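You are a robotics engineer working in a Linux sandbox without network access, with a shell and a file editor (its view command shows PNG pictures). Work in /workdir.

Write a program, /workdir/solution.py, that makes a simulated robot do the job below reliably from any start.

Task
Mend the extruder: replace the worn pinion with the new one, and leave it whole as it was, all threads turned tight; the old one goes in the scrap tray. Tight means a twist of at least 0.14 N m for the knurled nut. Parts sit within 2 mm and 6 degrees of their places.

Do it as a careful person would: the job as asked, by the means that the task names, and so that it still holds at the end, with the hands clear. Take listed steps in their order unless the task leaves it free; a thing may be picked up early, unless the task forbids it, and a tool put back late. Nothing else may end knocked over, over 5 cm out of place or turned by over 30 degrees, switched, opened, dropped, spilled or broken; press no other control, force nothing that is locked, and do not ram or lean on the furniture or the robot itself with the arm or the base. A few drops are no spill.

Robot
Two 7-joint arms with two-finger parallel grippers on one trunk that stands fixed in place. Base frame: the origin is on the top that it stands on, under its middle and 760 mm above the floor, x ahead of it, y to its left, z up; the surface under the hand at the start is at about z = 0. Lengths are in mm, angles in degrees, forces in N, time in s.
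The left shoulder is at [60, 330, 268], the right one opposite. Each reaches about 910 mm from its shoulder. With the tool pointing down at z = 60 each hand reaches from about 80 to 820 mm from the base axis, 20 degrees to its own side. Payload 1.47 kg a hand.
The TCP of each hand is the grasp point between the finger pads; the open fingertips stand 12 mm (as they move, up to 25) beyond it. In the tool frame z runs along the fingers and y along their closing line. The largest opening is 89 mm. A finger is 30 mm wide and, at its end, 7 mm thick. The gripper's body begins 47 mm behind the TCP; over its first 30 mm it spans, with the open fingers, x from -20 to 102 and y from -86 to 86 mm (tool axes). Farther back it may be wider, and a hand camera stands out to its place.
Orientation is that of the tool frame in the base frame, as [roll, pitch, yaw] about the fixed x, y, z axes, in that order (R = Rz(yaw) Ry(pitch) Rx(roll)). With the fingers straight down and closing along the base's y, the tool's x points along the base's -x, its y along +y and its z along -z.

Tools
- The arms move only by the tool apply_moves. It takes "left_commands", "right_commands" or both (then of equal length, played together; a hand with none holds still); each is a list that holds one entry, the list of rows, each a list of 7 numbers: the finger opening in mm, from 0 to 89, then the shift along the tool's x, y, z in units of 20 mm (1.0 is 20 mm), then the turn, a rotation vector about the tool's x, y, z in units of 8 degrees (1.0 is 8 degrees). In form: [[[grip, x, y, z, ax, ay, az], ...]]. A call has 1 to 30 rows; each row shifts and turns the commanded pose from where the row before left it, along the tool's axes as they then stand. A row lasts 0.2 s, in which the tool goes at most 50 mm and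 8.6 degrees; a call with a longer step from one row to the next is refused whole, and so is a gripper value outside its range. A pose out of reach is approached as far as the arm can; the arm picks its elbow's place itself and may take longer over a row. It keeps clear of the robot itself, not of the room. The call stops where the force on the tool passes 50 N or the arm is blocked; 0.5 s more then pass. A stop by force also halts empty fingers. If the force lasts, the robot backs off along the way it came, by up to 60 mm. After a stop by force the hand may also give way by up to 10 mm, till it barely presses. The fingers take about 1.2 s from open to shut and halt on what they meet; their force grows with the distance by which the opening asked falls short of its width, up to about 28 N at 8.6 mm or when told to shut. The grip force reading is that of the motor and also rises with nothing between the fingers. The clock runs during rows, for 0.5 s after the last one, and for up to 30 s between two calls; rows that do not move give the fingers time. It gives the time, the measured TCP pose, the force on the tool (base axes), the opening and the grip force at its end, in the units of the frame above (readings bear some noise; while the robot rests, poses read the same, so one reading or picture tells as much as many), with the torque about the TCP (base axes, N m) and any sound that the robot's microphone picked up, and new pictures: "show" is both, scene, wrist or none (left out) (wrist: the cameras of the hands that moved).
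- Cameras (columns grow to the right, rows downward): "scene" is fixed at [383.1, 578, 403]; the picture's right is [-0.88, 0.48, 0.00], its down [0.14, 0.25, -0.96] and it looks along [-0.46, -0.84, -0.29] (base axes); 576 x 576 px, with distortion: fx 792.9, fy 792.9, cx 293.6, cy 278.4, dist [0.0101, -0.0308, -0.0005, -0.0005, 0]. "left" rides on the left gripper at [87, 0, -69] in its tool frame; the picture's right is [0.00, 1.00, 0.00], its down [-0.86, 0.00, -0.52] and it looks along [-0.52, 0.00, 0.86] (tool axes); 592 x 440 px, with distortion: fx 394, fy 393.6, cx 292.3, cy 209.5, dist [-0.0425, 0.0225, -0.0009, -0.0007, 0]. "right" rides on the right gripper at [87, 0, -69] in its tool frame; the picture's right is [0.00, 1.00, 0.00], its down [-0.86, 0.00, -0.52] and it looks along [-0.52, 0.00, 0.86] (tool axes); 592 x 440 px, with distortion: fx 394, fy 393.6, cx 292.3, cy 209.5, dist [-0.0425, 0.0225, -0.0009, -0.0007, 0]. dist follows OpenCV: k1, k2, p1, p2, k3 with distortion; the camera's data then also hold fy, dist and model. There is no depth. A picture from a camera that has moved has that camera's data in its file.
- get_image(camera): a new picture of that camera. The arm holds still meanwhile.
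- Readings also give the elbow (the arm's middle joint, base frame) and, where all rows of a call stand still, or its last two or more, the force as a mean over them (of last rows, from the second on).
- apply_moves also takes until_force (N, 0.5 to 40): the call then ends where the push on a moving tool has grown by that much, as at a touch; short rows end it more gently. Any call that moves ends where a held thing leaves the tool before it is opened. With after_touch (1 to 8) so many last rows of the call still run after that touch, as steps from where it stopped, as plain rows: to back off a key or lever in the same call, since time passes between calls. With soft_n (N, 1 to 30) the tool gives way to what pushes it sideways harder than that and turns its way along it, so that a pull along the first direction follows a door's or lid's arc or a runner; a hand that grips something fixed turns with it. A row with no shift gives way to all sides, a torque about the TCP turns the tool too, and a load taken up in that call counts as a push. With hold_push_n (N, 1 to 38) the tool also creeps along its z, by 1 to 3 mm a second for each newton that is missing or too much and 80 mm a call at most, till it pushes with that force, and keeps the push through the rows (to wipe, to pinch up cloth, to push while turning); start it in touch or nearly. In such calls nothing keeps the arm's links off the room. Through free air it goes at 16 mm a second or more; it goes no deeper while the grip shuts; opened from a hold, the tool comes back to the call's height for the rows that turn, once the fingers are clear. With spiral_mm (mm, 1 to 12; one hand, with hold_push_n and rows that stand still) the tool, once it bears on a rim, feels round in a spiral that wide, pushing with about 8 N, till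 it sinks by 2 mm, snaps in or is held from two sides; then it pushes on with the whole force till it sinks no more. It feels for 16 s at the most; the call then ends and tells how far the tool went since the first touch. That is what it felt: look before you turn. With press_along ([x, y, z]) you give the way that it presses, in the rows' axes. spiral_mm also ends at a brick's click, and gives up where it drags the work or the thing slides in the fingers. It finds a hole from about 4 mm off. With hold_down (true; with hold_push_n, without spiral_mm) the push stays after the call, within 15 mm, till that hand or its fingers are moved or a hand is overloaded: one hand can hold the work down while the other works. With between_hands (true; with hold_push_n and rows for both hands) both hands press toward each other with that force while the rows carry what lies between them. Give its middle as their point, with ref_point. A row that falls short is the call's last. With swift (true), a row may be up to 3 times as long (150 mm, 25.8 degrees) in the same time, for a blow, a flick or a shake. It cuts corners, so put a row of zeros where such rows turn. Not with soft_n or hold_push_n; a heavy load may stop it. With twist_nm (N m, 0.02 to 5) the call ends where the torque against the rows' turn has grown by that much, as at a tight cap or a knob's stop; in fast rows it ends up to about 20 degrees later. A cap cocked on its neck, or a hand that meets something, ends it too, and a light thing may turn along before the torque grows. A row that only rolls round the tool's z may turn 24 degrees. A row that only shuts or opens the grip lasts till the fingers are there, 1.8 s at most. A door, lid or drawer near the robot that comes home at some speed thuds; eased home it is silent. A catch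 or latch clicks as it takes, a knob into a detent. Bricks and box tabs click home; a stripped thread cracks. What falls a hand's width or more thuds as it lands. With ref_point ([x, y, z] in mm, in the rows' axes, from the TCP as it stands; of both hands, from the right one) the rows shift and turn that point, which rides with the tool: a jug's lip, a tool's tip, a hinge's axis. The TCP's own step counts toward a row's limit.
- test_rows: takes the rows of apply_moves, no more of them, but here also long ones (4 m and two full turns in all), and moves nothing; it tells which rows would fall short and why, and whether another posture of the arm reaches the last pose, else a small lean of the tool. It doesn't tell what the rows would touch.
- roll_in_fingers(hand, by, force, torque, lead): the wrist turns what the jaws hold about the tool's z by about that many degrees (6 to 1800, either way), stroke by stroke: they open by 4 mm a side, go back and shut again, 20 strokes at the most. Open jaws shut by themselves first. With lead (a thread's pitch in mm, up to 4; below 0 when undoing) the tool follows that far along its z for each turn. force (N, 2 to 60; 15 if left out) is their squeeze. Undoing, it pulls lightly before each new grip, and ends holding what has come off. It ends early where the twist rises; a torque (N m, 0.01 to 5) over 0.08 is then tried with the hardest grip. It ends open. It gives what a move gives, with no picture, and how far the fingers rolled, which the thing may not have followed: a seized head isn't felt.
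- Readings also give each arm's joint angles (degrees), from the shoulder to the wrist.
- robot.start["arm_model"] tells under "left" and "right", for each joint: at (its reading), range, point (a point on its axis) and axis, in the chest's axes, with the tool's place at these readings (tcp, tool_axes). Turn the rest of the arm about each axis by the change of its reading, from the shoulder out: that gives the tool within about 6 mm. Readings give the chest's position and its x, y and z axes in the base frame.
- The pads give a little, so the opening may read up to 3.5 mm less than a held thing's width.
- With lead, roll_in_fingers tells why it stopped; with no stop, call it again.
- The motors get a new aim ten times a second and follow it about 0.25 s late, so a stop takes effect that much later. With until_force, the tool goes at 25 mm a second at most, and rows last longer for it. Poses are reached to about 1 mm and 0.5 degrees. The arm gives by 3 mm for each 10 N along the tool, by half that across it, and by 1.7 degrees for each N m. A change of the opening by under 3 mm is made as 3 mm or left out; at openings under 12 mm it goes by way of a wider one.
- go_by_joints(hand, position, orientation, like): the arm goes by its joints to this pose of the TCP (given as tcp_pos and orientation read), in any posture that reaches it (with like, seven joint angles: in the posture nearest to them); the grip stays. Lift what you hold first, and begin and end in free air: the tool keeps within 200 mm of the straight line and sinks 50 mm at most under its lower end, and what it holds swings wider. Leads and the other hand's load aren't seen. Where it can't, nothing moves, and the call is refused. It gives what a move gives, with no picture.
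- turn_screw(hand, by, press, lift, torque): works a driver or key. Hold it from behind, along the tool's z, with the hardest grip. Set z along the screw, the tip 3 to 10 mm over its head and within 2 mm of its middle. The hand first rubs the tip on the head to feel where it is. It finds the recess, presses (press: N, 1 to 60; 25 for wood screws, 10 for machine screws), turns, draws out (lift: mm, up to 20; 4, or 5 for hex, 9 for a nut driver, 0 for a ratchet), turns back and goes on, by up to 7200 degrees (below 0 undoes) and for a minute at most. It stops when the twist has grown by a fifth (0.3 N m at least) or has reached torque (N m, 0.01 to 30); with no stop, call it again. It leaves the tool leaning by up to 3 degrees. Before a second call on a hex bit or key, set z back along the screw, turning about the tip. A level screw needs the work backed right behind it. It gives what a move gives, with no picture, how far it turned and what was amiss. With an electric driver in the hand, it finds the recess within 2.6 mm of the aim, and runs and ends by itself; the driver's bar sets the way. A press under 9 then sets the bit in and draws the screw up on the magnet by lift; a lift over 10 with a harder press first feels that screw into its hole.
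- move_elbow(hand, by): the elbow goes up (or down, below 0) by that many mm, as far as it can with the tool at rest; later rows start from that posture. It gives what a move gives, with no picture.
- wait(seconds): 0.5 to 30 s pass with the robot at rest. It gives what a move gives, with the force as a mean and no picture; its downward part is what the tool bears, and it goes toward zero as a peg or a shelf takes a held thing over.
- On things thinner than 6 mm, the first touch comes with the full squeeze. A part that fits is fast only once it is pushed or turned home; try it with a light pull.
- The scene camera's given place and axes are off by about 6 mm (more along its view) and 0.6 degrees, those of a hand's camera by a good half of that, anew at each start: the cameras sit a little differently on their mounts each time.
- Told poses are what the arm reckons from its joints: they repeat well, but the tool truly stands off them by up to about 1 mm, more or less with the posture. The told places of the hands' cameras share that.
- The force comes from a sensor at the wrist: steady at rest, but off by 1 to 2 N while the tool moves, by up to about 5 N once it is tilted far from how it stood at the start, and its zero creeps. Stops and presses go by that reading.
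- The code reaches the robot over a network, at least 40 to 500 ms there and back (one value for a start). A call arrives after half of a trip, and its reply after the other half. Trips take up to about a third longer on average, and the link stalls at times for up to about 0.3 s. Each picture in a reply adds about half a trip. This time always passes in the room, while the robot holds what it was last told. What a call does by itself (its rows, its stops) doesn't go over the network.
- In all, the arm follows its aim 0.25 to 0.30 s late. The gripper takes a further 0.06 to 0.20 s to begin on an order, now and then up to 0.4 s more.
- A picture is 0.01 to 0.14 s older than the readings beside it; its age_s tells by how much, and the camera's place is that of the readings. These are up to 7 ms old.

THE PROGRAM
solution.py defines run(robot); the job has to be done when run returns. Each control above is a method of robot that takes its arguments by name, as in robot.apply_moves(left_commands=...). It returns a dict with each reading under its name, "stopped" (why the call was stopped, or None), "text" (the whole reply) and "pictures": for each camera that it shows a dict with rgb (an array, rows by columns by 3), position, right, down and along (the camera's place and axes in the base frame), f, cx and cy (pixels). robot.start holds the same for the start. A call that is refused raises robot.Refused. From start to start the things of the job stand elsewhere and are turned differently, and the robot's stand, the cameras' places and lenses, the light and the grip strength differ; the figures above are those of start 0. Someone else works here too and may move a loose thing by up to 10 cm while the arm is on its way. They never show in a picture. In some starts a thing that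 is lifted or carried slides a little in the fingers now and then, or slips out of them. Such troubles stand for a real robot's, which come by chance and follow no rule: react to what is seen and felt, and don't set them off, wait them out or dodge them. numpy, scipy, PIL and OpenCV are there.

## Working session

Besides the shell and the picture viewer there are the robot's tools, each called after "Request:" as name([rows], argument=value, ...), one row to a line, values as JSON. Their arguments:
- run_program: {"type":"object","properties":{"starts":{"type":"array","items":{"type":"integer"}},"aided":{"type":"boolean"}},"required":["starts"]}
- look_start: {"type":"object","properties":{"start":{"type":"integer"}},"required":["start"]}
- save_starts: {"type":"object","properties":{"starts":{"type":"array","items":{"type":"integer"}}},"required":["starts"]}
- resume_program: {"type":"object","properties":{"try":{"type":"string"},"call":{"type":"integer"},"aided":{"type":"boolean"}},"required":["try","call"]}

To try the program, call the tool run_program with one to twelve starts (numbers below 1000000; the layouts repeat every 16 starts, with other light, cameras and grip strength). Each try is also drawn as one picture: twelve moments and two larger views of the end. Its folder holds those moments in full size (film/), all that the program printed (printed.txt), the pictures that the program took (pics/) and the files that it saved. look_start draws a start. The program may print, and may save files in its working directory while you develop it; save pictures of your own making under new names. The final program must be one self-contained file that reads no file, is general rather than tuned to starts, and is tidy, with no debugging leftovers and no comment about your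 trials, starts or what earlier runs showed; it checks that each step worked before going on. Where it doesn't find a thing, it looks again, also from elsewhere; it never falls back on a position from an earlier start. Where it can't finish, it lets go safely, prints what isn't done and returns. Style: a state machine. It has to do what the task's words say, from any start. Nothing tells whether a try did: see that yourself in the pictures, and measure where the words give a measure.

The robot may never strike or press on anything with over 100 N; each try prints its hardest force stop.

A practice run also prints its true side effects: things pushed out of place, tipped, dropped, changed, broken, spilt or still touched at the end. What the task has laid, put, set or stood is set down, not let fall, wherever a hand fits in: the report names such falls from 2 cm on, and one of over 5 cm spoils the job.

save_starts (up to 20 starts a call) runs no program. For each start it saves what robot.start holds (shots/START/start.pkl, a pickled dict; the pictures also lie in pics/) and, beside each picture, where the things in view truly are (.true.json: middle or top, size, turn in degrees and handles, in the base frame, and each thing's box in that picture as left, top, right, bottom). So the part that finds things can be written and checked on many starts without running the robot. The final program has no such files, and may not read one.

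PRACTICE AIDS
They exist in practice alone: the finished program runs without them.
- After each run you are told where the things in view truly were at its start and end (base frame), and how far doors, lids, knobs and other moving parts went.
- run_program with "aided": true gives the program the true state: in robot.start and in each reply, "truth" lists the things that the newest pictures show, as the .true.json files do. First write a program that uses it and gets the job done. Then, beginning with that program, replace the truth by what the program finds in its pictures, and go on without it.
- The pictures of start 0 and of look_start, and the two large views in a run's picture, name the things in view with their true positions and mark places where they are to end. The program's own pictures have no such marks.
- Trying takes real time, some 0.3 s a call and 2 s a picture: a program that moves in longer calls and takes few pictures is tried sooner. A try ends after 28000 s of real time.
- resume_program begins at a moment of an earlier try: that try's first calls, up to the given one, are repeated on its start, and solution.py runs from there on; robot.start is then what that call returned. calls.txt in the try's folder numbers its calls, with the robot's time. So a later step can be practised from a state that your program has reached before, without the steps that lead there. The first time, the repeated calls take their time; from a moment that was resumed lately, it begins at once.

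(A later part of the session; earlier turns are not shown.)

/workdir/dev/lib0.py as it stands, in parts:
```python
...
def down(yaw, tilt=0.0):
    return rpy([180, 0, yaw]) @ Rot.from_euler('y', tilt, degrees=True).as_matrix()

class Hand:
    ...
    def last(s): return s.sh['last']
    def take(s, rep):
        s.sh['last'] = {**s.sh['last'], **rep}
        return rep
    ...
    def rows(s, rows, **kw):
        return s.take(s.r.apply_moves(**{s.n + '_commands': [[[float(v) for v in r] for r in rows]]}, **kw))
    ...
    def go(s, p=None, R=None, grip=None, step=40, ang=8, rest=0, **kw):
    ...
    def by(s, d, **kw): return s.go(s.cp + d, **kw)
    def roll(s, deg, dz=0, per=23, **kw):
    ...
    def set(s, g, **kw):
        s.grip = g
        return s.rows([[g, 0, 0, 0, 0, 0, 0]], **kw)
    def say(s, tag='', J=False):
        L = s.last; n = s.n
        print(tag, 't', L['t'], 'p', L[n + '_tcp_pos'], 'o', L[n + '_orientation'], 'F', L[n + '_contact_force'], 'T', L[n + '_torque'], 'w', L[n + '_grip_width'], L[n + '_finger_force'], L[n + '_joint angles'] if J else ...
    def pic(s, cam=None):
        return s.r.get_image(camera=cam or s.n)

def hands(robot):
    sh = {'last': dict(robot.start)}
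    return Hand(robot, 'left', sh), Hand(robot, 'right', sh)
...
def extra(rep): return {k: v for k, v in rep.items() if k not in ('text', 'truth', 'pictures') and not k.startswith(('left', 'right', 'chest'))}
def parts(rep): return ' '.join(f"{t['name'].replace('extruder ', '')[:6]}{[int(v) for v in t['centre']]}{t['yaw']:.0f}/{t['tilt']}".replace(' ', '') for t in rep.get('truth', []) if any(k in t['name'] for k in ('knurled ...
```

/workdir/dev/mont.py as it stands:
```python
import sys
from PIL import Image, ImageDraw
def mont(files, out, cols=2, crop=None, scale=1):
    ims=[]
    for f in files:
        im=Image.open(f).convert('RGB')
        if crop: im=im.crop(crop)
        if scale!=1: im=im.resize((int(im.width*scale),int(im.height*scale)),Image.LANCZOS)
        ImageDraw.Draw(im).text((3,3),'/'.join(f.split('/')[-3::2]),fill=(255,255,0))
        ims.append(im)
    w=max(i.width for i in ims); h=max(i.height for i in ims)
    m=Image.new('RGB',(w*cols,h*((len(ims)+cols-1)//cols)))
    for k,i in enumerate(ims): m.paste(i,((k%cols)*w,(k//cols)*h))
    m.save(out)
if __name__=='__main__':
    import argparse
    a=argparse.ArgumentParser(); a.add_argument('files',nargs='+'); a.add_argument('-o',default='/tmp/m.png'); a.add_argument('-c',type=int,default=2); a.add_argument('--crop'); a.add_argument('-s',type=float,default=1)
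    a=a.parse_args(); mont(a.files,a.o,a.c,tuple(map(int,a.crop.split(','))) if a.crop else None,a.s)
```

Request:
resume_program(try="008_start0", call=167, aided=true)

```text
start 0: the program ran to its end; ended at 326 s after 36 calls; force stops 0; side effects: none; picture: runs/009_start0/film.png
truly, at the start (base frame, mm): pinion middle [199.0, -37.0, 9.0], turned 158.0 degrees; extruder cover middle [132.0, -73.0, 72.0], turned -90.0 degrees; knurled nut middle [132.0, -43.0, 83.0], turned -90.0 degrees; knurled nut middle [132.0, -103.0, 83.0], turned -90.0 degrees; bench power supply power switch middle [398.0, -350.0, 64.0], turned to -12.0 degrees (shut -12.0, open 12.0); reflow hot plate start button middle [411.0, -508.0, 23.0], slid to -0.0 (shut 0.0, open 3.0); reflow hot plate power switch middle [410.0, -542.0, 22.0], turned to -12.0 degrees (shut -12.0, open 12.0); blinker board middle [300.0, -480.0, 4.0], turned -102.0 degrees; wire reel middle [370.0, -580.0, 14.0], turned -90.0 degrees; small monitor power switch middle [565.0, 95.0, 109.0], turned to -12.0 degrees (shut -12.0, open 12.0); red test lead middle [361.0, -371.0, 15.0]; red banana plug middle [343.0, -330.0, 33.0], turned -90.0 degrees; sensor board middle [235.0, -460.0, 4.0], turned -85.0 degrees; reflow hot plate middle [490.0, -490.0, 32.0], turned -90.0 degrees; bench power supply volts dial middle [394.0, -288.0, 62.0], turned to 0.0 degrees (shut 0.0, open 270.0); bench power supply middle [481.0, -310.0, 75.0], turned -90.0 degrees
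truly, at the end (base frame, mm): idler roller middle [131.0, -87.0, 58.0], turned -90.0 degrees; pinion middle [199.0, -37.0, 9.0], turned 158.0 degrees; extruder cover middle [100.0, 140.0, 4.0], turned -90.0 degrees; knurled nut middle [159.0, 39.0, 7.0], turned -134.0 degrees; knurled nut middle [160.0, 81.0, 7.0], turned -135.0 degrees; worn pinion middle [49.0, -196.0, 13.0], turned -89.0 degrees; scrap top [51.0, -197.0, 4.0], turned -80.0 degrees; extruder body middle [132.0, -73.0, 45.0], turned -90.0 degrees; lithium cell middle [248.0, -131.0, 9.0], turned -85.0 degrees; driver board middle [255.0, -10.0, 4.0], turned -82.0 degrees; scrap tray middle [51.0, -197.0, 11.0], turned -80.0 degrees; flux brush middle [215.0, -210.0, 10.0], turned -90.0 degrees; lithium cell middle [311.0, -141.0, 9.0], turned -85.0 degrees; solder reel middle [262.0, 90.0, 36.0], turned -90.0 degrees; test cradle clamp middle [300.0, -243.0, 87.0], turned to 105.0 degrees (shut 0.0, open 105.0); plywood tag middle [345.0, -20.0, 3.0], turned -96.0 degrees
truly, parts that move: bench power supply power switch turns from -12 (shut) to 12 (open) degrees: -12 at the start, -12 to -12 on the way, -12 at the end; reflow hot plate start button slides from 0 (shut) to 3 (open) mm: -0 at the start, -0 to -0 on the way, -0 at the end; reflow hot plate power switch turns from -12 (shut) to 12 (open) degrees: -12 at the start, -12 to -12 on the way, -12 at the end; small monitor power switch turns from -12 (shut) to 12 (open) degrees: -12 at the start, -12 to -12 on the way, -12 at the end; bench power supply volts dial turns from 0 (shut) to 270 (open) degrees: 0 at the start, 0 to 0 on the way, 0 at the end; test cradle clamp turns from 0 (shut) to 105 (open) degrees: 105 at the start, 105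 to 105 on the way, 105 at the end; soldering station power switch turns from -12 (shut) to 12 (open) degrees: -12 at the start, -12 to -12 on the way, -12 at the end; soldering station heat dial turns from 0 (shut) to 180 (open) degrees: 0 at the start, 0 to 0 on the way, 0 at the end
e[160,81,7]-135/0 wornp[131,-70,69]-90/0 body[131,-73,45]-90/0
 t 290.3 p [132.0, -69.5, 98.5] o [179.9, 0.2, 89.9] F [0.8, 0.3, 0.0] T [-0.09, -0.04, -0.01] w 16.1 28.0 
idler[131,-87,58]-90/0 pinion[199,-37,9]158/0 cover[100,140,4]-90/0 knurle[160,81,7]-135/0 wornp[131,-70,75]-90/0 body[132,-73,45]-90/0
 t 291.3 p [131.3, -69.2, 104.7] o [179.9, 0.2, 89.9] F [-0.2, 0.3, -0.2] T [-0.06, -0.03, -0.01] w 16.1 27.9 
idler[131,-87,58]-90/0 pinion[199,-37,9]158/0 cover[100,140,4]-90/0 knurle[160,81,7]-135/0 wornp[130,-70,81]-90/0 body[132,-73,45]-90/0
idler[131,-87,58]-90/0 pinion[199,-37,9]158/0 cover[100,140,4]-90/0 knurle[160,81,7]-135/0 wornp[131,-70,81]-90/0 body[132,-73,45]-90/0
idler[131,-87,58]-90/0 pinion[199,-37,9]158/0 cover[100,140,4]-90/0 knurle[160,81,7]-135/0 wornp[131,-120,107]-90/0 body[132,-73,45]-90/0
 t 296.8 p [70.3, -189.5, 170.1] o [179.9, 0.2, 90.0] F [0.2, 0.9, 0.6] T [-0.1, 0.0, -0.01] w 16.1 28.1 [76.5, -81.9, 8.2, 175.2, 8.0, 86.7, -12.8]
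 t 298.2 p [51.0, -196.3, 170.7] o [179.9, 0.3, 90.2] F [0.0, 0.4, 0.2] T [-0.06, 0.0, 0.0] w 16.1 27.6 [79.9, -85.2, 11.7, 175.4, 11.5, 89.9, -9.4]
 t 300.4 p [50.6, -195.6, 106.0] o [-180.0, 0.1, 90.0] F [-0.6, 0.2, -0.1] T [-0.04, -0.09, 0.0] w 16.1 28.1 [141.3, -116.0, -55.4, 181.2, -54.9, 115.3, 52.5]
 t 302.6 p [50.4, -194.0, 101.8] o [179.9, 0.7, 89.9] F [-0.3, 0.4, 0.1] T [-0.06, -0.06, 0.0] w 16.1 28.1 
pinion[199,-37,9]158/0 cover[100,140,4]-90/0 knurle[160,81,7]-135/0 wornp[49,-196,13]-89/0 body[132,-73,45]-90/0
 t 310.9 p [197.9, -33.7, 104.7] o [179.8, 0.8, 90.0] F [-0.3, 0.6, 0.4] T [-0.08, -0.05, 0.0] w 26.0 0.0 
 t 312.5 p [198.3, -33.6, 105.1] o [179.8, 0.7, 90.0] F [-0.3, 0.7, 0.7] T [-0.1, -0.06, 0.0] w 0.0 22.2 
idler[131,-87,58]-90/0 pinion[199,-37,9]158/0 cover[100,140,4]-90/0 knurle[159,39,7]-134/0 knurle[160,81,7]-135/0 wornp[49,-196,13]-89/0 body[132,-73,45]-90/0
idler[131,-87,58]-90/0 pinion[199,-37,9]158/0 cover[100,140,4]-90/0 knurle[160,81,7]-135/0 wornp[49,-196,13]-89/0 body[132,-73,45]-90/0
 t 317.1 p [131.0, -66.4, 183.3] o [179.9, 0.7, 90.0] F [-0.4, 0.4, 0.6] T [-0.07, -0.07, 0.0] w 0.0 22.5 
idler[131,-87,58]-90/0 pinion[199,-37,9]158/0 cover[100,140,4]-90/0 knurle[160,81,7]-135/0 wornp[49,-196,13]-89/0 body[132,-73,45]-90/0
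 t 325.8 p [131.0, -66.2, 151.2] o [179.8, 0.7, 90.0] F [-0.1, 0.3, 0.5] T [-0.05, -0.03, 0.0] w 0.0 22.8 
idler[131,-87,58]-90/0 pinion[199,-37,9]158/0 cover[100,140,4]-90/0 knurle[160,81,7]-135/0 wornp[49,-196,13]-89/0 body[132,-73,45]-90/0
```

```bash
cd /workdir; cat runs/009*/printed.txt | cut -c1-250 | head -16
```

```text
 t 283.4 p [131.6, -69.2, 82.7] o [-179.8, 0.1, 89.8] F [0.7, -0.2, 6.2] T [-0.13, 0.11, 0.0] w 25.5 0.0 
 t 284.8 p [132.1, -69.1, 81.8] o [-180.0, 0.1, 89.8] F [0.3, -0.1, 5.1] T [-0.13, 0.02, 0.0] w 16.1 28.6 
 t 286.2 p [132.1, -69.6, 81.8] o [179.9, 0.1, 89.8] F [1.8, 2.5, 0.3] T [-0.09, -0.05, 0.0] w 16.1 27.8 
idler[132,-87,58]-90/0 pinion[199,-37,9]158/0 cover[100,140,4]-90/0 knurle[160,81,7]-135/0 wornp[131,-70,59]-90/0 body[132,-73,45]-90/0
 t 287.3 p [132.2, -69.8, 83.6] o [-180.0, 0.2, 89.8] F [1.7, 1.3, -0.7] T [-0.02, -0.04, 0.01] w 16.1 27.8 
idler[132,-87,58]-90/0 pinion[199,-37,9]158/0 cover[100,140,4]-90/0 knurle[160,81,7]-135/0 wornp[131,-71,60]-90/0 body[132,-73,45]-90/0
 t 288.3 p [132.0, -69.6, 85.7] o [179.9, 0.2, 89.9] F [1.3, 1.0, -0.3] T [-0.06, -0.08, -0.01] w 16.1 28.2 
idler[131,-87,58]-90/0 pinion[199,-37,9]158/0 cover[100,140,4]-90/0 knurle[160,81,7]-135/0 wornp[131,-70,62]-90/0 body[132,-73,45]-90/0
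 t 289.3 p [131.9, -69.5, 92.0] o [179.9, 0.2, 89.9] F [1.5, 0.5, -0.3] T [-0.06, -0.08, 0.0] w 16.1 28.1 
idler[131,-87,58]-90/0 pinion[199,-37,9]158/0 cover[100,140,4]-90/0 knurle[160,81,7]-135/0 wornp[131,-70,69]-90/0 body[131,-73,45]-90/0
 t 290.3 p [132.0, -69.5, 98.5] o [179.9, 0.2, 89.9] F [0.8, 0.3, 0.0] T [-0.09, -0.04, -0.01] w 16.1 28.0 
idler[131,-87,58]-90/0 pinion[199,-37,9]158/0 cover[100,140,4]-90/0 knurle[160,81,7]-135/0 wornp[131,-70,75]-90/0 body[132,-73,45]-90/0
 t 291.3 p [131.3, -69.2, 104.7] o [179.9, 0.2, 89.9] F [-0.2, 0.3, -0.2] T [-0.06, -0.03, -0.01] w 16.1 27.9 
idler[131,-87,58]-90/0 pinion[199,-37,9]158/0 cover[100,140,4]-90/0 knurle[160,81,7]-135/0 wornp[130,-70,81]-90/0 body[132,-73,45]-90/0
idler[131,-87,58]-90/0 pinion[199,-37,9]158/0 cover[100,140,4]-90/0 knurle[160,81,7]-135/0 wornp[131,-70,81]-90/0 body[132,-73,45]-90/0
idler[131,-87,58]-90/0 pinion[199,-37,9]158/0 cover[100,140,4]-90/0 knurle[160,81,7]-135/0 wornp[131,-120,107]-90/0 body[132,-73,45]-90/0
```

Request:
save_starts(starts=[16,17,18,19,20,21,22,23,24,25,26,27,28,29,30,31,36,52,68,84])

```text
shots/16: start.pkl, pics/000_scene.true.json, pics/000_right.true.json, pics/000_left.true.json
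shots/17: start.pkl, pics/000_scene.true.json, pics/000_right.true.json, pics/000_left.true.json
shots/18: start.pkl, pics/000_scene.true.json, pics/000_right.true.json, pics/000_left.true.json
shots/19: start.pkl, pics/000_scene.true.json, pics/000_right.true.json, pics/000_left.true.json
shots/20: start.pkl, pics/000_scene.true.json, pics/000_right.true.json, pics/000_left.true.json
shots/21: start.pkl, pics/000_scene.true.json, pics/000_right.true.json, pics/000_left.true.json
shots/22: start.pkl, pics/000_scene.true.json, pics/000_right.true.json, pics/000_left.true.json
shots/23: start.pkl, pics/000_scene.true.json, pics/000_right.true.json, pics/000_left.true.json
shots/24: start.pkl, pics/000_scene.true.json, pics/000_right.true.json, pics/000_left.true.json
shots/25: start.pkl, pics/000_scene.true.json, pics/000_right.true.json, pics/000_left.true.json
shots/26: start.pkl, pics/000_scene.true.json, pics/000_right.true.json, pics/000_left.true.json
shots/27: start.pkl, pics/000_scene.true.json, pics/000_right.true.json, pics/000_left.true.json
shots/28: start.pkl, pics/000_scene.true.json, pics/000_right.true.json, pics/000_left.true.json
shots/29: start.pkl, pics/000_scene.true.json, pics/000_right.true.json, pics/000_left.true.json
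shots/30: start.pkl, pics/000_scene.true.json, pics/000_right.true.json, pics/000_left.true.json
shots/31: start.pkl, pics/000_scene.true.json, pics/000_right.true.json, pics/000_left.true.json
shots/36: start.pkl, pics/000_scene.true.json, pics/000_right.true.json, pics/000_left.true.json
shots/52: start.pkl, pics/000_scene.true.json, pics/000_right.true.json, pics/000_left.true.json
shots/68: start.pkl, pics/000_scene.true.json, pics/000_right.true.json, pics/000_left.true.json
shots/84: start.pkl, pics/000_scene.true.json, pics/000_right.true.json, pics/000_left.true.json
```

```bash
cd /workdir; python3 -c "
import json,pickle,os
for s in sorted(map(int,os.listdir('shots')),key=lambda s:(s%16,s)):
    d=pickle.load(open(f'shots/{s}/start.pkl','rb'))
    t=json.load(open(f'shots/{s}/pics/000_scene.true.json'))['things']
    print(s,'cam',d['pictures']['scene']['position'].round(),d['pictures']['left']['f'],d['pictures']['left']['cx'],d['left_tcp_pos'],[(x['name'][:4],x.get('centre',x.get('top')),x.get('yaw'),x.get('tilt')) for x in t if x['name'] in ('pinion','scrap')])
"
python3 - <<'EOF'
import sys,glob; sys.path.insert(0,'dev')
from camu import *
fs=sorted(glob.glob('runs/009_start0/pics/*right.png')); print(fs)
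from mont import mont
mont([fs[0],fs[2],fs[-1]],'/tmp/m.png',3,(190,60,390,400),2)
EOF
```

```text
0 cam [383. 578. 403.] 394.0 292.3 [461.8, -26.4, 344.3] [('pini', [199.0, -37.0, 9.0], 158.0, 0)]
16 cam [504. 528. 399.] 394.0 292.3 [462.0, -26.3, 329.9] [('pini', [199.0, -37.0, 9.0], 158.0, 0)]
1 cam [-485. -591.  487.] 394.0 292.3 [377.6, 103.2, 373.3] [('scra', [24.0, -114.0, 4.0], -94.0, None)]
17 cam [-489. -655.  370.] 394.0 292.3 [380.1, 95.2, 330.0] [('pini', [171.0, 100.0, 9.0], -36.0, 0), ('scra', [24.0, -114.0, 4.0], -94.0, None)]
2 cam [ 463.   14. 1008.] 394.0 292.3 [462.3, -22.5, 359.6] [('pini', [178.0, -18.0, 9.0], -119.0, 0), ('scra', [18.0, -184.0, 4.0], -96.0, None)]
18 cam [  82. -110. 1087.] 394.0 292.3 [318.7, -32.7, 365.2] [('pini', [178.0, -18.0, 9.0], -119.0, 0), ('scra', [18.0, -184.0, 4.0], -96.0, None)]
3 cam [-437. -592.  373.] 394.0 292.3 [430.7, 168.9, 279.1] [('scra', [30.0, -118.0, 4.0], 12.0, None)]
19 cam [ 485. -653.  382.] 394.0 292.3 [363.8, 144.9, 322.0] [('pini', [89.0, 197.0, 9.0], -153.0, 0), ('scra', [30.0, -118.0, 4.0], 12.0, None)]
4 cam [586. 534. 447.] 394.0 292.3 [381.7, 87.1, 293.2] [('pini', [74.0, 54.0, 8.0], -87.0, 90), ('scra', [107.0, -147.0, 4.0], -54.0, None)]
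20 cam [-441. -522.  508.] 394.0 292.3 [385.5, 66.7, 341.0] [('scra', [107.0, -147.0, 4.0], -54.0, None)]
36 cam [655. 881. 586.] 394.0 292.3 [317.0, 46.7, 375.4] [('pini', [74.0, 54.0, 8.0], -87.0, 90), ('scra', [107.0, -147.0, 4.0], -54.0, None)]
52 cam [-285.  605.  315.] 394.0 292.3 [388.1, 50.5, 277.4] [('pini', [74.0, 54.0, 8.0], -87.0, 90)]
68 cam [635. 475. 444.] 394.0 292.3 [390.0, 36.4, 326.4] [('pini', [74.0, 54.0, 8.0], -87.0, 90), ('scra', [107.0, -147.0, 4.0], -54.0, None)]
84 cam [468. 611. 465.] 394.0 292.3 [461.7, 29.6, 283.8] [('pini', [74.0, 54.0, 8.0], -87.0, 90), ('scra', [107.0, -147.0, 4.0], -54.0, None)]
5 cam [-572. -519.  498.] 394.0 292.3 [385.9, 64.3, 306.8] [('scra', [26.0, -159.0, 4.0], -109.0, None)]
21 cam [-518. -589.  480.] 394.0 292.3 [462.3, 20.3, 323.9] [('pini', [101.0, 57.0, 14.0], 68.0, 0), ('scra', [26.0, -159.0, 4.0], -109.0, None)]
6 cam [-530. -519.  336.] 394.0 292.3 [376.0, 109.4, 297.3] [('pini', [53.0, 137.0, 9.0], -105.0, 0), ('scra', [114.0, -146.0, 4.0], -70.0, None)]
22 cam [-447. -539.  468.] 394.0 292.3 [384.5, 74.0, 353.6] [('scra', [114.0, -146.0, 4.0], -70.0, None)]
7 cam [511. 672. 331.] 394.0 292.3 [382.4, 84.9, 366.3] [('pini', [95.0, 189.0, 9.0], 131.0, 0)]
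23 cam [551. 713. 395.] 394.0 292.3 [365.8, 140.9, 355.8] [('pini', [95.0, 189.0, 9.0], 131.0, 0)]
8 cam [-446. -610.  506.] 394.0 292.3 [381.2, 91.2, 322.0] [('pini', [165.0, 89.0, 9.0], -128.0, 0), ('scra', [36.0, -149.0, 4.0], -93.0, None)]
24 cam [-506. -484.  414.] 394.0 292.3 [388.8, 48.5, 328.8] [('pini', [165.0, 89.0, 9.0], -128.0, 0), ('scra', [36.0, -149.0, 4.0], -93.0, None)]
9 cam [-416. -657.  495.] 394.0 292.3 [375.4, 111.1, 336.4] [('pini', [161.0, 97.0, 9.0], -98.0, 0), ('scra', [95.0, -167.0, 4.0], -136.0, None)]
25 cam [-474. -553.  495.] 394.0 292.3 [375.9, 109.5, 365.1] [('scra', [95.0, -167.0, 4.0], -136.0, None)]
10 cam [-439. -530.  438.] 394.0 292.3 [373.2, 116.2, 350.5] [('scra', [129.0, -163.0, 4.0], -115.0, None)]
26 cam [-396. -557.  490.] 394.0 292.3 [375.4, 112.8, 300.8] [('scra', [129.0, -163.0, 4.0], -115.0, None)]
11 cam [468. -66. 968.] 394.0 292.3 [462.6, -14.8, 348.9] [('pini', [245.0, -65.0, 9.0], 126.0, 0), ('scra', [77.0, -201.0, 4.0], -101.0, None)]
27 cam [183. 111. 984.] 394.0 292.3 [319.1, -30.8, 376.8] [('pini', [245.0, -65.0, 9.0], 126.0, 0), ('scra', [77.0, -201.0, 4.0], -101.0, None)]
12 cam [-428. -509.  524.] 394.0 292.3 [429.6, 171.8, 286.6] [('pini', [178.0, -118.0, 9.0], -33.0, 0), ('scra', [63.0, -135.0, 4.0], -119.0, None)]
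28 cam [-478. -562.  310.] 394.0 292.3 [436.9, 150.6, 269.0] [('pini', [178.0, -118.0, 9.0], -33.0, 0), ('scra', [63.0, -135.0, 4.0], -119.0, None)]
13 cam [-560. -500.  321.] 394.0 292.3 [376.0, 110.3, 344.0] [('pini', [67.0, 169.0, 9.0], 94.0, 0), ('scra', [62.0, -179.0, 4.0], -75.0, None)]
29 cam [664. 467. 512.] 394.0 292.3 [382.9, 81.6, 357.1] [('pini', [67.0, 169.0, 9.0], 94.0, 0), ('scra', [62.0, -179.0, 4.0], -75.0, None)]
14 cam [-890. -592.  682.] 394.0 292.3 [462.4, -29.1, 333.2] [('pini', [47.0, -60.0, 9.0], 45.0, 0), ('scra', [78.0, -147.0, 4.0], -60.0, None)]
30 cam [-401. -638.  480.] 394.0 292.3 [462.5, 25.2, 299.1] [('pini', [47.0, -60.0, 9.0], 45.0, 0), ('scra', [78.0, -147.0, 4.0], -60.0, None)]
15 cam [  20.  -70. 1067.] 394.0 292.3 [391.3, -17.6, 372.2] [('pini', [164.0, 31.0, 9.0], 107.0, 0), ('scra', [28.0, -188.0, 4.0], -102.0, None)]
31 cam [ 261.  -36. 1046.] 394.0 292.3 [462.5, -17.1, 271.5] [('pini', [164.0, 31.0, 9.0], 107.0, 0), ('scra', [28.0, -188.0, 4.0], -102.0, None)]
['runs/009_start0/pics/204_right.png', 'runs/009_start0/pics/209_right.png', 'runs/009_start0/pics/216_right.png', 'runs/009_start0/pics/219_right.png', 'runs/009_start0/pics/222_right.png', 'runs/009_start0/pics/229_right.png', 'runs/009_start0/pics/234_right.png', 'runs/009_start0/pics/238_right.png', 'runs/009_start0/pics/240_right.png', 'runs/009_start0/pics/243_right.png']
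```

View /tmp/m.png

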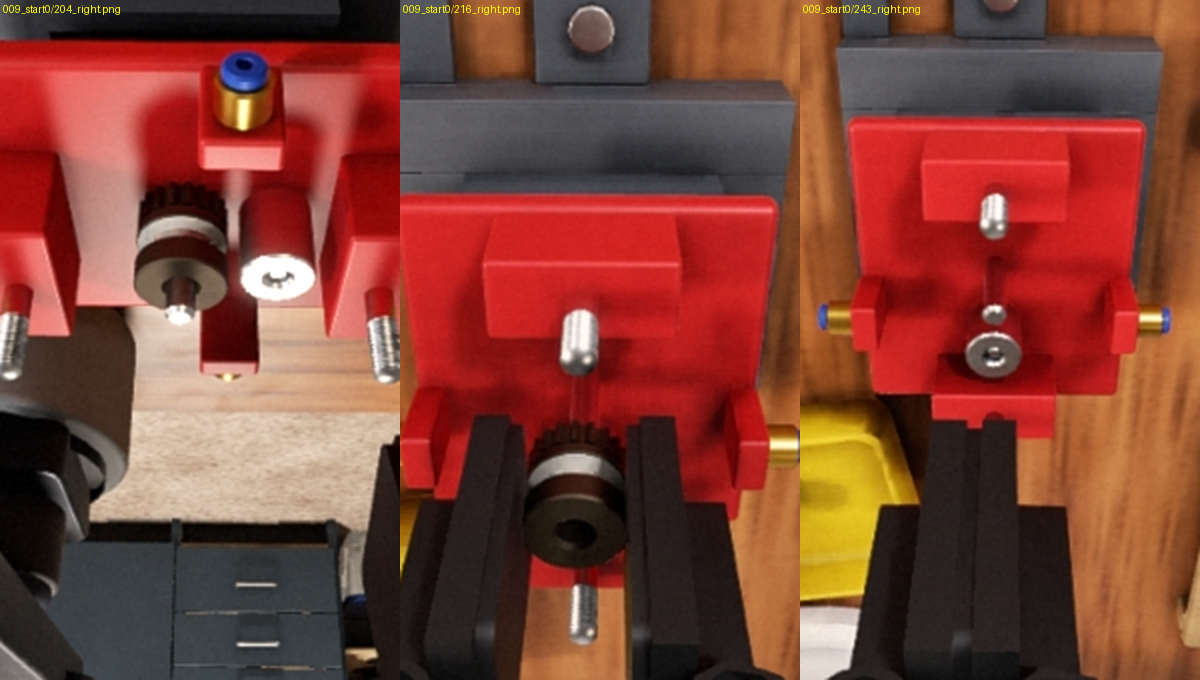

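```bash
cd /workdir; cat > dev/e7.py <<'EOF'
def near(R, p, tol=0.35):
    p = np.array(p, float)
    R.go(p)
    for i in range(3):
        e = p - R.p
        if np.abs(e[:2]).max() < tol: break
        R.by([0, 0, 2.0]); R.by(e + [0, 0, -2.0]); 
    R.cp = p
def probe(R, p, z1, f=3):
    near(R, p); p0 = R.p
    R.go([p[0], p[1], z1], step=0.7, until_force=f)
    print('probe', p0, '->', R.p, R.F, R.last['right_torque'], parts(R.last))
def run(robot):
    L, R = hands(robot)
    R.go([132, -70, 125], down(90), grip=22); near(R, [132, -70, 110]); R.go([132, -70, 83.5]); R.say()
    R.set(0); R.say(); R.by([0, 0, 50], step=10)
    R.go([205, -100, 133]); R.go([205, -100, 38]); R.go([205, -100, 28], step=1, until_force=3); R.say(); R.set(26); R.by([0, 0, 40])
    R.go([199, -37, 73], down(0)); R.go([199, -37, 33.5]); R.set(0); R.set(26); R.roll(90); R.set(0); R.say(); print(parts(R.pic()))
    R.go([199, -37, 130]); R.go([132, -70, 130]); print(parts(R.pic()))
    for d in ((0, 2), (0, 1.2), (2, 0), (1.2, 0), (0, 0)):
        probe(R, [132 + d[0], -70 + d[1], 111], 100); R.go([R.cp[0], R.cp[1], 113])
    probe(R, [132, -70, 111], 78); R.set(22); R.by([0, 0, 50]); print(parts(R.pic()))
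    R.go([100, 140, 140], grip=42); R.go([100, 140, 26]); R.set(0); R.say(); R.go([100, 140, 140]); R.go([132, -73, 130]); print(parts(R.pic()))
    for d in ((0, 2.2), (0, 1.4), (2.2, 0), (1.4, 0)):
        probe(R, [132 + d[0], -73 + d[1], 111], 100); R.go([R.cp[0], R.cp[1], 113])
    probe(R, [132, -73, 111], 88); R.set(42); R.by([0, 0, 50]); print(parts(R.pic()))
    R.go([159, 39, 140], down(0), grip=32); R.go([159, 39, 30]); R.set(0); R.set(32); R.roll(90); R.set(0); R.say(); R.go([159, 39, 140]); R.go([132, -43, 135]); print(parts(R.pic()))
    for d in ((0, 2.2), (0, 1.4), (2.2, 0), (1.4, 0)):
        probe(R, [132 + d[0], -43 + d[1], 118], 105); R.go([R.cp[0], R.cp[1], 120])
    R.roll(45); probe(R, [132, -43, 118], 105); R.pic()
EOF
cat dev/lib0.py dev/e7.py > solution.py
```

```text
(no output)
```

Request:
resume_program(try="008_start0", call=167, aided=true)

```text
start 0: the program ran to its end; ended at 470 s after 136 calls; force stops 0; side effects: ex nut1 is still touched; picture: runs/011_start0/film.png
truly, at the start (base frame, mm): pinion middle [199.0, -37.0, 9.0], turned 158.0 degrees; extruder cover middle [132.0, -73.0, 72.0], turned -90.0 degrees; knurled nut middle [132.0, -43.0, 83.0], turned -90.0 degrees; knurled nut middle [132.0, -103.0, 83.0], turned -90.0 degrees; bench power supply power switch middle [398.0, -350.0, 64.0], turned to -12.0 degrees (shut -12.0, open 12.0); reflow hot plate start button middle [411.0, -508.0, 23.0], slid to -0.0 (shut 0.0, open 3.0); reflow hot plate power switch middle [410.0, -542.0, 22.0], turned to -12.0 degrees (shut -12.0, open 12.0); blinker board middle [300.0, -480.0, 4.0], turned -102.0 degrees; wire reel middle [370.0, -580.0, 14.0], turned -90.0 degrees; small monitor power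 switch middle [565.0, 95.0, 109.0], turned to -12.0 degrees (shut -12.0, open 12.0); red test lead middle [361.0, -371.0, 15.0]; red banana plug middle [343.0, -330.0, 33.0], turned -90.0 degrees; sensor board middle [235.0, -460.0, 4.0], turned -85.0 degrees; reflow hot plate middle [490.0, -490.0, 32.0], turned -90.0 degrees; bench power supply volts dial middle [394.0, -288.0, 62.0], turned to 0.0 degrees (shut 0.0, open 270.0); bench power supply middle [481.0, -310.0, 75.0], turned -90.0 degrees
truly, at the end (base frame, mm): idler roller middle [133.0, -87.0, 58.0], turned -78.0 degrees; pinion middle [212.0, -72.0, 9.0], turned 160.0 degrees; extruder cover middle [132.0, -74.0, 72.0], turned -89.0 degrees; knurled nut middle [132.0, -44.0, 88.0], turned -90.0 degrees; knurled nut middle [160.0, 81.0, 7.0], turned -135.0 degrees; worn pinion middle [204.0, -99.0, 9.0], turned -90.0 degrees; scrap top [51.0, -197.0, 4.0], turned -80.0 degrees; extruder body middle [132.0, -73.0, 45.0], turned -89.0 degrees; driver board middle [255.0, -10.0, 4.0], turned -82.0 degrees; lithium cell middle [248.0, -131.0, 9.0], turned -85.0 degrees; scrap tray middle [51.0, -197.0, 11.0], turned -80.0 degrees; flux brush middle [215.0, -210.0, 10.0], turned -90.0 degrees; solder reel middle [262.0, 90.0, 36.0], turned -90.0 degrees; lithium cell middle [311.0, -141.0, 9.0], turned -85.0 degrees; plywood tag middle [345.0, -20.0, 3.0], turned -96.0 degrees; test cradle clamp middle [300.0, -243.0, 87.0], turned to 105.0 degrees (shut 0.0, open 105.0)
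truly, parts that move: bench power supply power switch turns from -12 (shut) to 12 (open) degrees: -12 at the start, -12 to -12 on the way, -12 at the end; reflow hot plate start button slides from 0 (shut) to 3 (open) mm: -0 at the start, -0 to -0 on the way, -0 at the end; reflow hot plate power switch turns from -12 (shut) to 12 (open) degrees: -12 at the start, -12 to -12 on the way, -12 at the end; small monitor power switch turns from -12 (shut) to 12 (open) degrees: -12 at the start, -12 to -12 on the way, -12 at the end; bench power supply volts dial turns from 0 (shut) to 270 (open) degrees: 0 at the start, 0 to 0 on the way, 0 at the end; test cradle clamp turns from 0 (shut) to 105 (open) degrees: 105 at the start, 105 to 105 on the way, 105 at the end; soldering station power switch turns from -12 (shut) to 12 (open) degrees: -12 at the start, -12 to -12 on the way, -12 at the end; soldering station heat dial turns from 0 (shut) to 180 (open) degrees: 0 at the start, 0 to 0 on the way, 0 at the end
ked; the commanded pose now 
probe [132.4 -73.2 110.7] -> [132.5 -72.9  93.9] [0.  0.2 1.1] [-0.03, -0.01, 0.0] idler[132,-86,58]-90/0 pinion[212,-72,9]160/0 cover[132,-72,72]-90/0 knurle[159,39,7]-134/0 knurle[160,81,7]-135/0 wornp[204,-99,9]-90/0 body[132,-73,45]-90/0
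idler[132,-86,58]-90/0 pinion[212,-72,9]160/0 cover[132,-72,72]-90/0 knurle[159,39,7]-134/0 knurle[160,81,7]-135/0 wornp[204,-99,9]-90/0 body[132,-73,45]-90/0
 t 431.0 p [158.4, 38.5, 29.9] o [179.9, 0.1, 90.1] F [0.3, 0.3, 0.6] T [-0.05, 0.04, 0.0] w 21.1 28.0 
idler[132,-86,58]-90/0 pinion[212,-72,9]160/0 cover[132,-72,72]-90/0 knurle[131,-43,113]-135/0 knurle[160,81,7]-135/0 wornp[204,-99,9]-90/0 body[132,-73,45]-90/0
STOP stopped in row 10 (right hand): the force on the tool changed by as much as was asked; the commanded pose now 
probe [132.1 -41.1 117.6] -> [132.4 -40.6 113.1] [0.3 0.3 0.4] [-0.04, 0.03, 0.01] idler[132,-86,58]-90/0 pinion[212,-72,9]160/0 cover[132,-72,72]-90/0 knurle[132,-41,91]-135/0 knurle[160,81,7]-135/0 wornp[204,-99,9]-90/0 body[132,-73,45]-90/0
STOP stopped in row 10 (right hand): the force on the tool changed by as much as was asked; the commanded pose now 
probe [131.8 -41.8 117.7] -> [132.  -41.8 112.2] [ 1.1 -0.7  0. ] [-0.07, 0.0, 0.01] idler[132,-86,58]-88/0 pinion[212,-72,9]160/0 cover[132,-73,72]-89/0 knurle[131,-42,90]-135/2 knurle[160,81,7]-135/0 wornp[204,-99,9]-90/0 body[132,-73,45]-89/0
STOP stopped in row 9 (right hand): the force on the tool changed by as much as was asked; the commanded pose now l
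probe [134.1 -43.  118.1] -> [134.7 -42.7 113.4] [0.  0.2 0.9] [-0.03, -0.01, 0.01] idler[132,-86,58]-88/0 pinion[212,-72,9]160/0 cover[132,-73,72]-90/0 knurle[134,-43,91]-135/2 knurle[160,81,7]-135/0 wornp[204,-99,9]-90/0 body[132,-73,45]-90/0
STOP stopped in row 14 (right hand): the force on the tool changed by as much as was asked; the commanded pose now 
probe [133.1 -43.3 117.9] -> [133.1 -42.4 110.3] [0.3 0.8 0.7] [-0.05, -0.06, 0.02] idler[132,-86,58]-91/0 pinion[212,-72,9]160/0 cover[132,-73,72]-91/0 knurle[132,-43,88]-135/0 knurle[160,81,7]-135/0 wornp[204,-99,9]-90/0 body[132,-73,45]-91/0
STOP stopped in row 12 (right hand): the force on the tool changed by as much as was asked; the commanded pose now 
probe [132.  -43.3 117.8] -> [132.6 -43.4 111. ] [-0.3  1.3  0.7] [-0.05, 0.0, 0.0] idler[133,-87,58]-78/1 pinion[212,-72,9]160/0 cover[132,-74,72]-89/1 knurle[132,-44,88]-90/1 knurle[160,81,7]-135/0 wornp[204,-99,9]-90/0 body[132,-73,45]-89/1
```

```bash
cd /workdir; grep -v STOP runs/010*/printed.txt | sed 's/idler[^ ]* //; s/wornp[^ ]* //' | cut -c1-250 | head -22; tail -n 1 runs/010*/calls.txt
```

```text
grep: runs/010*/printed.txt: No such file or directory
tail: cannot open 'runs/010*/calls.txt' for reading: No such file or directory
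```

```bash
cd /workdir; grep -v STOP runs/011*/printed.txt | sed 's/idler[^ ]* //; s/wornp[^ ]* //; s/knurle\[1[56][^ ]* //g' | cut -c1-200 | head -19; tail -n 1 runs/011*/calls.txt; python3 dev/mont.py $(ls runs/011_start0/pics/*right.png | tail -n 7 | head -n 4) -c 4 --crop 150,0,450,440
```

```text
 t 290.3 p [131.2, -70.8, 83.2] o [-179.9, 0.2, 90.0] F [0.0, 0.2, 0.3] T [-0.04, -0.01, 0.0] w 21.6 0.1 
 t 291.9 p [131.6, -70.7, 83.5] o [179.9, 0.1, 90.1] F [2.6, 0.5, 0.8] T [-0.08, -0.04, -0.01] w 16.1 27.5 
 t 298.4 p [204.5, -99.5, 33.2] o [-179.9, 0.1, 90.1] F [-0.1, 0.5, 0.4] T [-0.06, -0.04, -0.01] w 16.1 28.0 
 t 311.5 p [198.7, -36.9, 33.9] o [180.0, 0.0, 90.0] F [-0.3, 0.4, 0.6] T [-0.07, -0.06, 0.0] w 0.0 23.1 
pinion[212,-72,9]160/0 cover[100,140,4]-90/0 body[132,-73,45]-90/0
pinion[212,-72,9]160/0 cover[100,140,4]-90/0 body[132,-73,45]-90/0
probe [132.5 -67.6 111.3] -> [132.3 -68.2  99.7] [-0.1  0.2  0.4] [-0.03, -0.02, -0.01] pinion[212,-72,9]160/0 cover[100,140,4]-90/0 body[132,-73,45]-90/0
probe [131.9 -68.9 110.8] -> [132.  -69.   99.6] [-0.1  0.4  0.4] [-0.06, -0.04, 0.0] pinion[212,-72,9]160/0 cover[100,140,4]-90/0 body[132,-73,45]-90/0
probe [133.9 -70.3 110.8] -> [133.7 -70.3  99.2] [-0.1  0.2  0.7] [-0.04, -0.03, 0.01] pinion[212,-72,9]160/0 cover[100,140,4]-90/0 body[132,-73,45]-90/0
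probe [133.  -69.7 110.1] -> [132.9 -70.2  98.9] [0.  0.4 0.5] [-0.07, -0.01, 0.0] pinion[212,-72,9]160/0 cover[100,140,4]-90/0 body[132,-73,45]-90/0
probe [132.2 -69.9 111.9] -> [132.  -70.6 100.5] [0.2 0.3 0.5] [-0.05, 0.02, 0.0] pinion[212,-72,9]160/0 cover[100,140,4]-90/0 body[132,-73,45]-90/0
probe [132.3 -69.9 111.1] -> [132.1 -69.9  97.2] [0. 0. 1.] [-0.05, -0.02, 0.01] pinion[212,-72,9]160/0 cover[100,140,4]-90/0 body[132,-73,45]-90/0
pinion[212,-72,9]160/0 cover[100,140,4]-90/0 body[132,-73,45]-90/0
 t 373.1 p [100.3, 139.8, 25.9] o [-179.9, -0.1, 90.0] F [0.0, 0.3, 0.5] T [-0.04, -0.01, 0.01] w 29.9 27.2 
pinion[212,-72,9]160/0 cover[131,-72,107]-90/0 body[132,-73,45]-90/0
probe [132.  -70.6 110.5] -> [132.2 -70.3 110.1] [-0.3 -0.1  1.2] [0.0, -0.04, 0.01] pinion[212,-72,9]160/0 cover[131,-70,88]-90/0 body[132,-73,45]-90/0
probe [132.  -71.  111.4] -> [131.7 -70.8 109.9] [-0.3  0.3  0.5] [-0.04, -0.03, 0.01] pinion[212,-72,9]160/0 cover[131,-70,88]-90/0 body[132,-73,45]-90/0
probe [133.7 -72.7 111.1] -> [133.7 -72.8 109. ] [0.1 0.6 0.6] [-0.1, 0.02, 0.01] pinion[212,-72,9]160/0 cover[133,-72,87]-90/0 body[132,-73,45]-90/0
probe [133.6 -73.  110.9] -> [132.7 -72.5 108.7] [0.2 0.2 0.6] [-0.06, 0.01, 0.0] pinion[212,-72,9]160/0 cover[132,-72,87]-90/0 body[132,-73,45]-90/0
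303 469.6 s get_image
```

View /tmp/m.png

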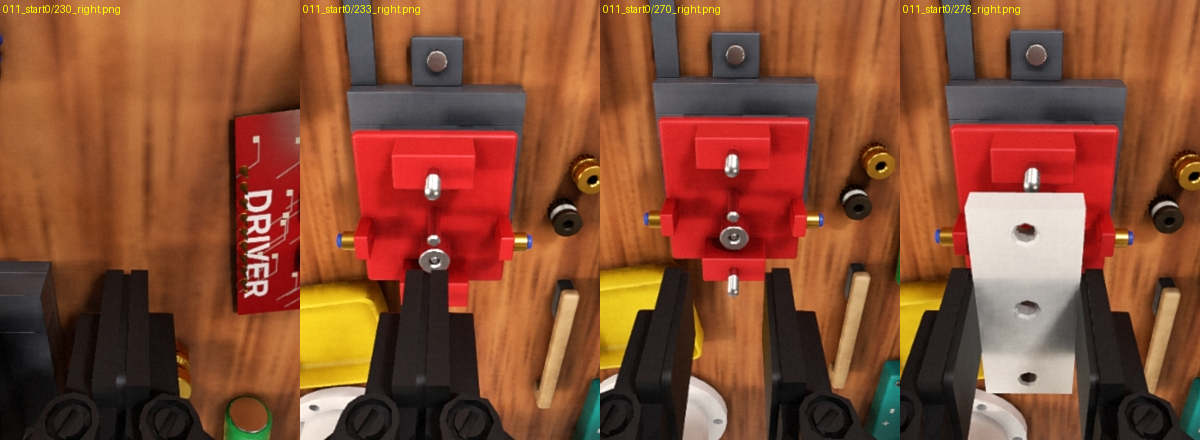

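```bash
cd /workdir; cat > dev/e8.py <<'EOF'
def run(robot):
    L, R = hands(robot)
    Z = [0, 0, 0, 0, 0, 0]
    def P(): return ' '.join(x for x in parts(R.last).split() if x.startswith(('knurle[13', 'body')))
    R.by([0, 0, -0.7]); R.say()
    for i in range(15):
        pre = [] if i == 0 else [[31, *Z]] + [[31, 0, 0, 0, 0, 0, -22.5 / 8]] * 8 + [[31, *Z], [0, *Z]]
        if i < 9:
            rep = R.rows(pre + [[0, 0, 0, 0, 0, 0, 22.5 / 8]] * 8, twist_nm=0.08)
        else:
            R.rows(pre); rep = R.rows([[0, 0, 0, 0, 0, 0, 10 / 8]] * 18, twist_nm=0.08)
        R.say(i); print(P(), rep['stopped'])
        if rep['stopped']: break
    for i in range(14):
        rep = R.rows([[0, 0, 0, 0, 0, 0, 2 / 8]] * 2 + [[0, *Z]] * 2); R.say('fine'); print(P(), extra(rep))
    R.set(31); R.say(); print(P())
    rep = R.take(robot.roll_in_fingers(hand='right', by=30, force=40, torque=0.3)); print(extra(rep)); R.say(); print(P())
    rep = R.take(robot.roll_in_fingers(hand='right', by=30, force=60, torque=0.6)); print(extra(rep)); R.say(); print(P())
    R.pic()
EOF
cat dev/lib0.py dev/e8.py > solution.py
```

```text
(no output)
```

Request:
resume_program(try="011_start0", call=303, aided=true)

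```text
start 0: the program ran to its end; ended at 595 s after 34 calls; force stops 0; side effects: none; picture: runs/012_start0/film.png
truly, at the start (base frame, mm): pinion middle [199.0, -37.0, 9.0], turned 158.0 degrees; extruder cover middle [132.0, -73.0, 72.0], turned -90.0 degrees; knurled nut middle [132.0, -43.0, 83.0], turned -90.0 degrees; knurled nut middle [132.0, -103.0, 83.0], turned -90.0 degrees; bench power supply power switch middle [398.0, -350.0, 64.0], turned to -12.0 degrees (shut -12.0, open 12.0); reflow hot plate start button middle [411.0, -508.0, 23.0], slid to -0.0 (shut 0.0, open 3.0); reflow hot plate power switch middle [410.0, -542.0, 22.0], turned to -12.0 degrees (shut -12.0, open 12.0); blinker board middle [300.0, -480.0, 4.0], turned -102.0 degrees; wire reel middle [370.0, -580.0, 14.0], turned -90.0 degrees; small monitor power switch middle [565.0, 95.0, 109.0], turned to -12.0 degrees (shut -12.0, open 12.0); red test lead middle [361.0, -371.0, 15.0]; red banana plug middle [343.0, -330.0, 33.0], turned -90.0 degrees; sensor board middle [235.0, -460.0, 4.0], turned -85.0 degrees; reflow hot plate middle [490.0, -490.0, 32.0], turned -90.0 degrees; bench power supply volts dial middle [394.0, -288.0, 62.0], turned to 0.0 degrees (shut 0.0, open 270.0); bench power supply middle [481.0, -310.0, 75.0], turned -90.0 degrees
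truly, at the end (base frame, mm): pinion middle [212.0, -72.0, 9.0], turned 160.0 degrees; extruder cover middle [132.0, -73.0, 72.0], turned -91.0 degrees; knurled nut middle [133.0, -43.0, 83.0], turned -114.0 degrees; knurled nut middle [160.0, 81.0, 7.0], turned -135.0 degrees; worn pinion middle [204.0, -99.0, 9.0], turned -90.0 degrees; extruder body middle [132.0, -73.0, 45.0], turned -91.0 degrees; driver board middle [255.0, -10.0, 4.0], turned -82.0 degrees; lithium cell middle [248.0, -131.0, 9.0], turned -85.0 degrees; scrap tray middle [51.0, -197.0, 11.0], turned -80.0 degrees; flux brush middle [215.0, -210.0, 10.0], turned -90.0 degrees; solder reel middle [262.0, 90.0, 36.0], turned -90.0 degrees; lithium cell middle [311.0, -141.0, 9.0], turned -85.0 degrees; plywood tag middle [345.0, -20.0, 3.0], turned -96.0 degrees; test cradle clamp middle [300.0, -243.0, 87.0], turned to 105.0 degrees (shut 0.0, open 105.0); soldering station power switch middle [310.0, 146.0, 59.0], turned to -12.0 degrees (shut -12.0, open 12.0); small monitor middle [565.0, 305.0, 160.0], turned -90.0 degrees
truly, parts that move: bench power supply power switch turns from -12 (shut) to 12 (open) degrees: -12 at the start, -12 to -12 on the way, -12 at the end; reflow hot plate start button slides from 0 (shut) to 3 (open) mm: -0 at the start, -0 to -0 on the way, -0 at the end; reflow hot plate power switch turns from -12 (shut) to 12 (open) degrees: -12 at the start, -12 to -12 on the way, -12 at the end; small monitor power switch turns from -12 (shut) to 12 (open) degrees: -12 at the start, -12 to -12 on the way, -12 at the end; bench power supply volts dial turns from 0 (shut) to 270 (open) degrees: 0 at the start, 0 to 0 on the way, 0 at the end; test cradle clamp turns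 from 0 (shut) to 105 (open) degrees: 105 at the start, 105 to 105 on the way, 105 at the end; soldering station power switch turns from -12 (shut) to 12 (open) degrees: -12 at the start, -12 to -12 on the way, -12 at the end; soldering station heat dial turns from 0 (shut) to 180 (open) degrees: 0 at the start, 0 to 0 on the way, 0 at the end
179.9, 0.2, -60.8] F [0.8, 0.1, 0.4] T [-0.08, 0.08, 0.25] w 21.1 28.0 
knurle[132,-43,83]-104/0 body[132,-73,45]-91/0 {'stopped': None, 't': 559.2}
fine t 560.8 p [132.7, -43.2, 109.7] o [-179.9, 0.1, -64.9] F [1.8, 1.6, 0.2] T [-0.04, 0.06, 0.24] w 21.6 27.7 
knurle[132,-43,83]-106/0 body[132,-73,45]-91/0 {'stopped': None, 't': 560.8}
fine t 562.4 p [132.7, -43.1, 109.7] o [-180.0, 0.1, -68.9] F [1.4, 0.3, 0.5] T [-0.08, 0.18, 0.31] w 21.6 28.4 
knurle[132,-43,83]-109/0 body[132,-73,45]-91/0 {'stopped': None, 't': 562.4}
fine t 564.0 p [132.6, -43.2, 109.8] o [-179.8, 0.2, -72.6] F [1.0, 1.0, 0.1] T [-0.05, 0.04, 0.28] w 21.6 28.0 
knurle[132,-43,83]-112/0 body[132,-73,45]-91/0 {'stopped': None, 't': 564.0}
fine t 565.6 p [132.8, -43.2, 109.7] o [180.0, 0.0, -76.6] F [2.0, 1.6, 0.4] T [-0.06, 0.06, 0.22] w 22.0 28.0 
knurle[132,-43,83]-112/0 body[132,-73,45]-91/0 {'stopped': None, 't': 565.6}
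fine t 567.2 p [133.0, -43.4, 109.7] o [179.9, 0.4, -80.9] F [1.9, 1.0, 0.4] T [-0.02, 0.05, 0.2] w 22.0 28.2 
knurle[132,-43,83]-112/0 body[132,-73,45]-91/0 {'stopped': None, 't': 567.2}
fine t 568.8 p [132.8, -43.0, 109.7] o [-180.0, 0.1, -84.8] F [2.2, 1.3, 0.1] T [-0.01, 0.06, 0.17] w 22.0 27.9 
knurle[132,-43,83]-113/0 body[132,-73,45]-91/0 {'stopped': None, 't': 568.8}
fine t 570.5 p [132.7, -43.3, 109.7] o [-179.9, 0.3, -88.7] F [1.4, 1.4, 0.2] T [-0.13, 0.11, 0.15] w 22.0 27.7 
knurle[132,-43,83]-113/0 body[132,-73,45]-91/0 {'stopped': None, 't': 570.5}
fine t 572.1 p [133.0, -43.4, 109.6] o [180.0, 0.2, -93.0] F [0.9, 0.6, 0.3] T [-0.09, 0.15, 0.1] w 21.6 27.8 
knurle[132,-43,83]-113/0 body[132,-73,45]-91/0 {'stopped': None, 't': 572.1}
fine t 573.7 p [133.0, -43.2, 109.6] o [-179.9, 0.0, -96.8] F [2.7, 1.4, 0.5] T [-0.03, -0.05, 0.13] w 21.1 28.0 
knurle[132,-43,83]-113/0 body[132,-73,45]-91/0 {'stopped': None, 't': 573.7}
 t 575.0 p [132.2, -43.8, 109.6] o [179.8, 0.1, -97.1] F [0.7, 0.4, 0.3] T [-0.07, 0.09, 0.01] w 30.4 0.1 
knurle[132,-43,83]-112/0 body[132,-73,45]-90/0
{'stopped': 'the twist at the wrist rose to the torque asked for', 't': 588.1, 'fingers rolled': 1.0, 'strokes': 2}
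 t 588.1 p [132.4, -43.9, 109.5] o [179.7, 0.3, -105.0] F [0.9, 0.7, 0.2] T [-0.11, 0.12, 0.0] w 32.8 0.1 
knurle[131,-43,83]-111/0 body[132,-73,45]-89/0
{'stopped': None, 't': 594.5, 'fingers rolled': 30.0, 'strokes': 1}
 t 594.5 p [132.8, -43.8, 109.5] o [179.7, 0.1, -135.3] F [0.9, 0.7, 0.2] T [-0.1, 0.12, 0.0] w 32.3 0.0 
knurle[133,-43,83]-114/0 body[132,-73,45]-91/0
```

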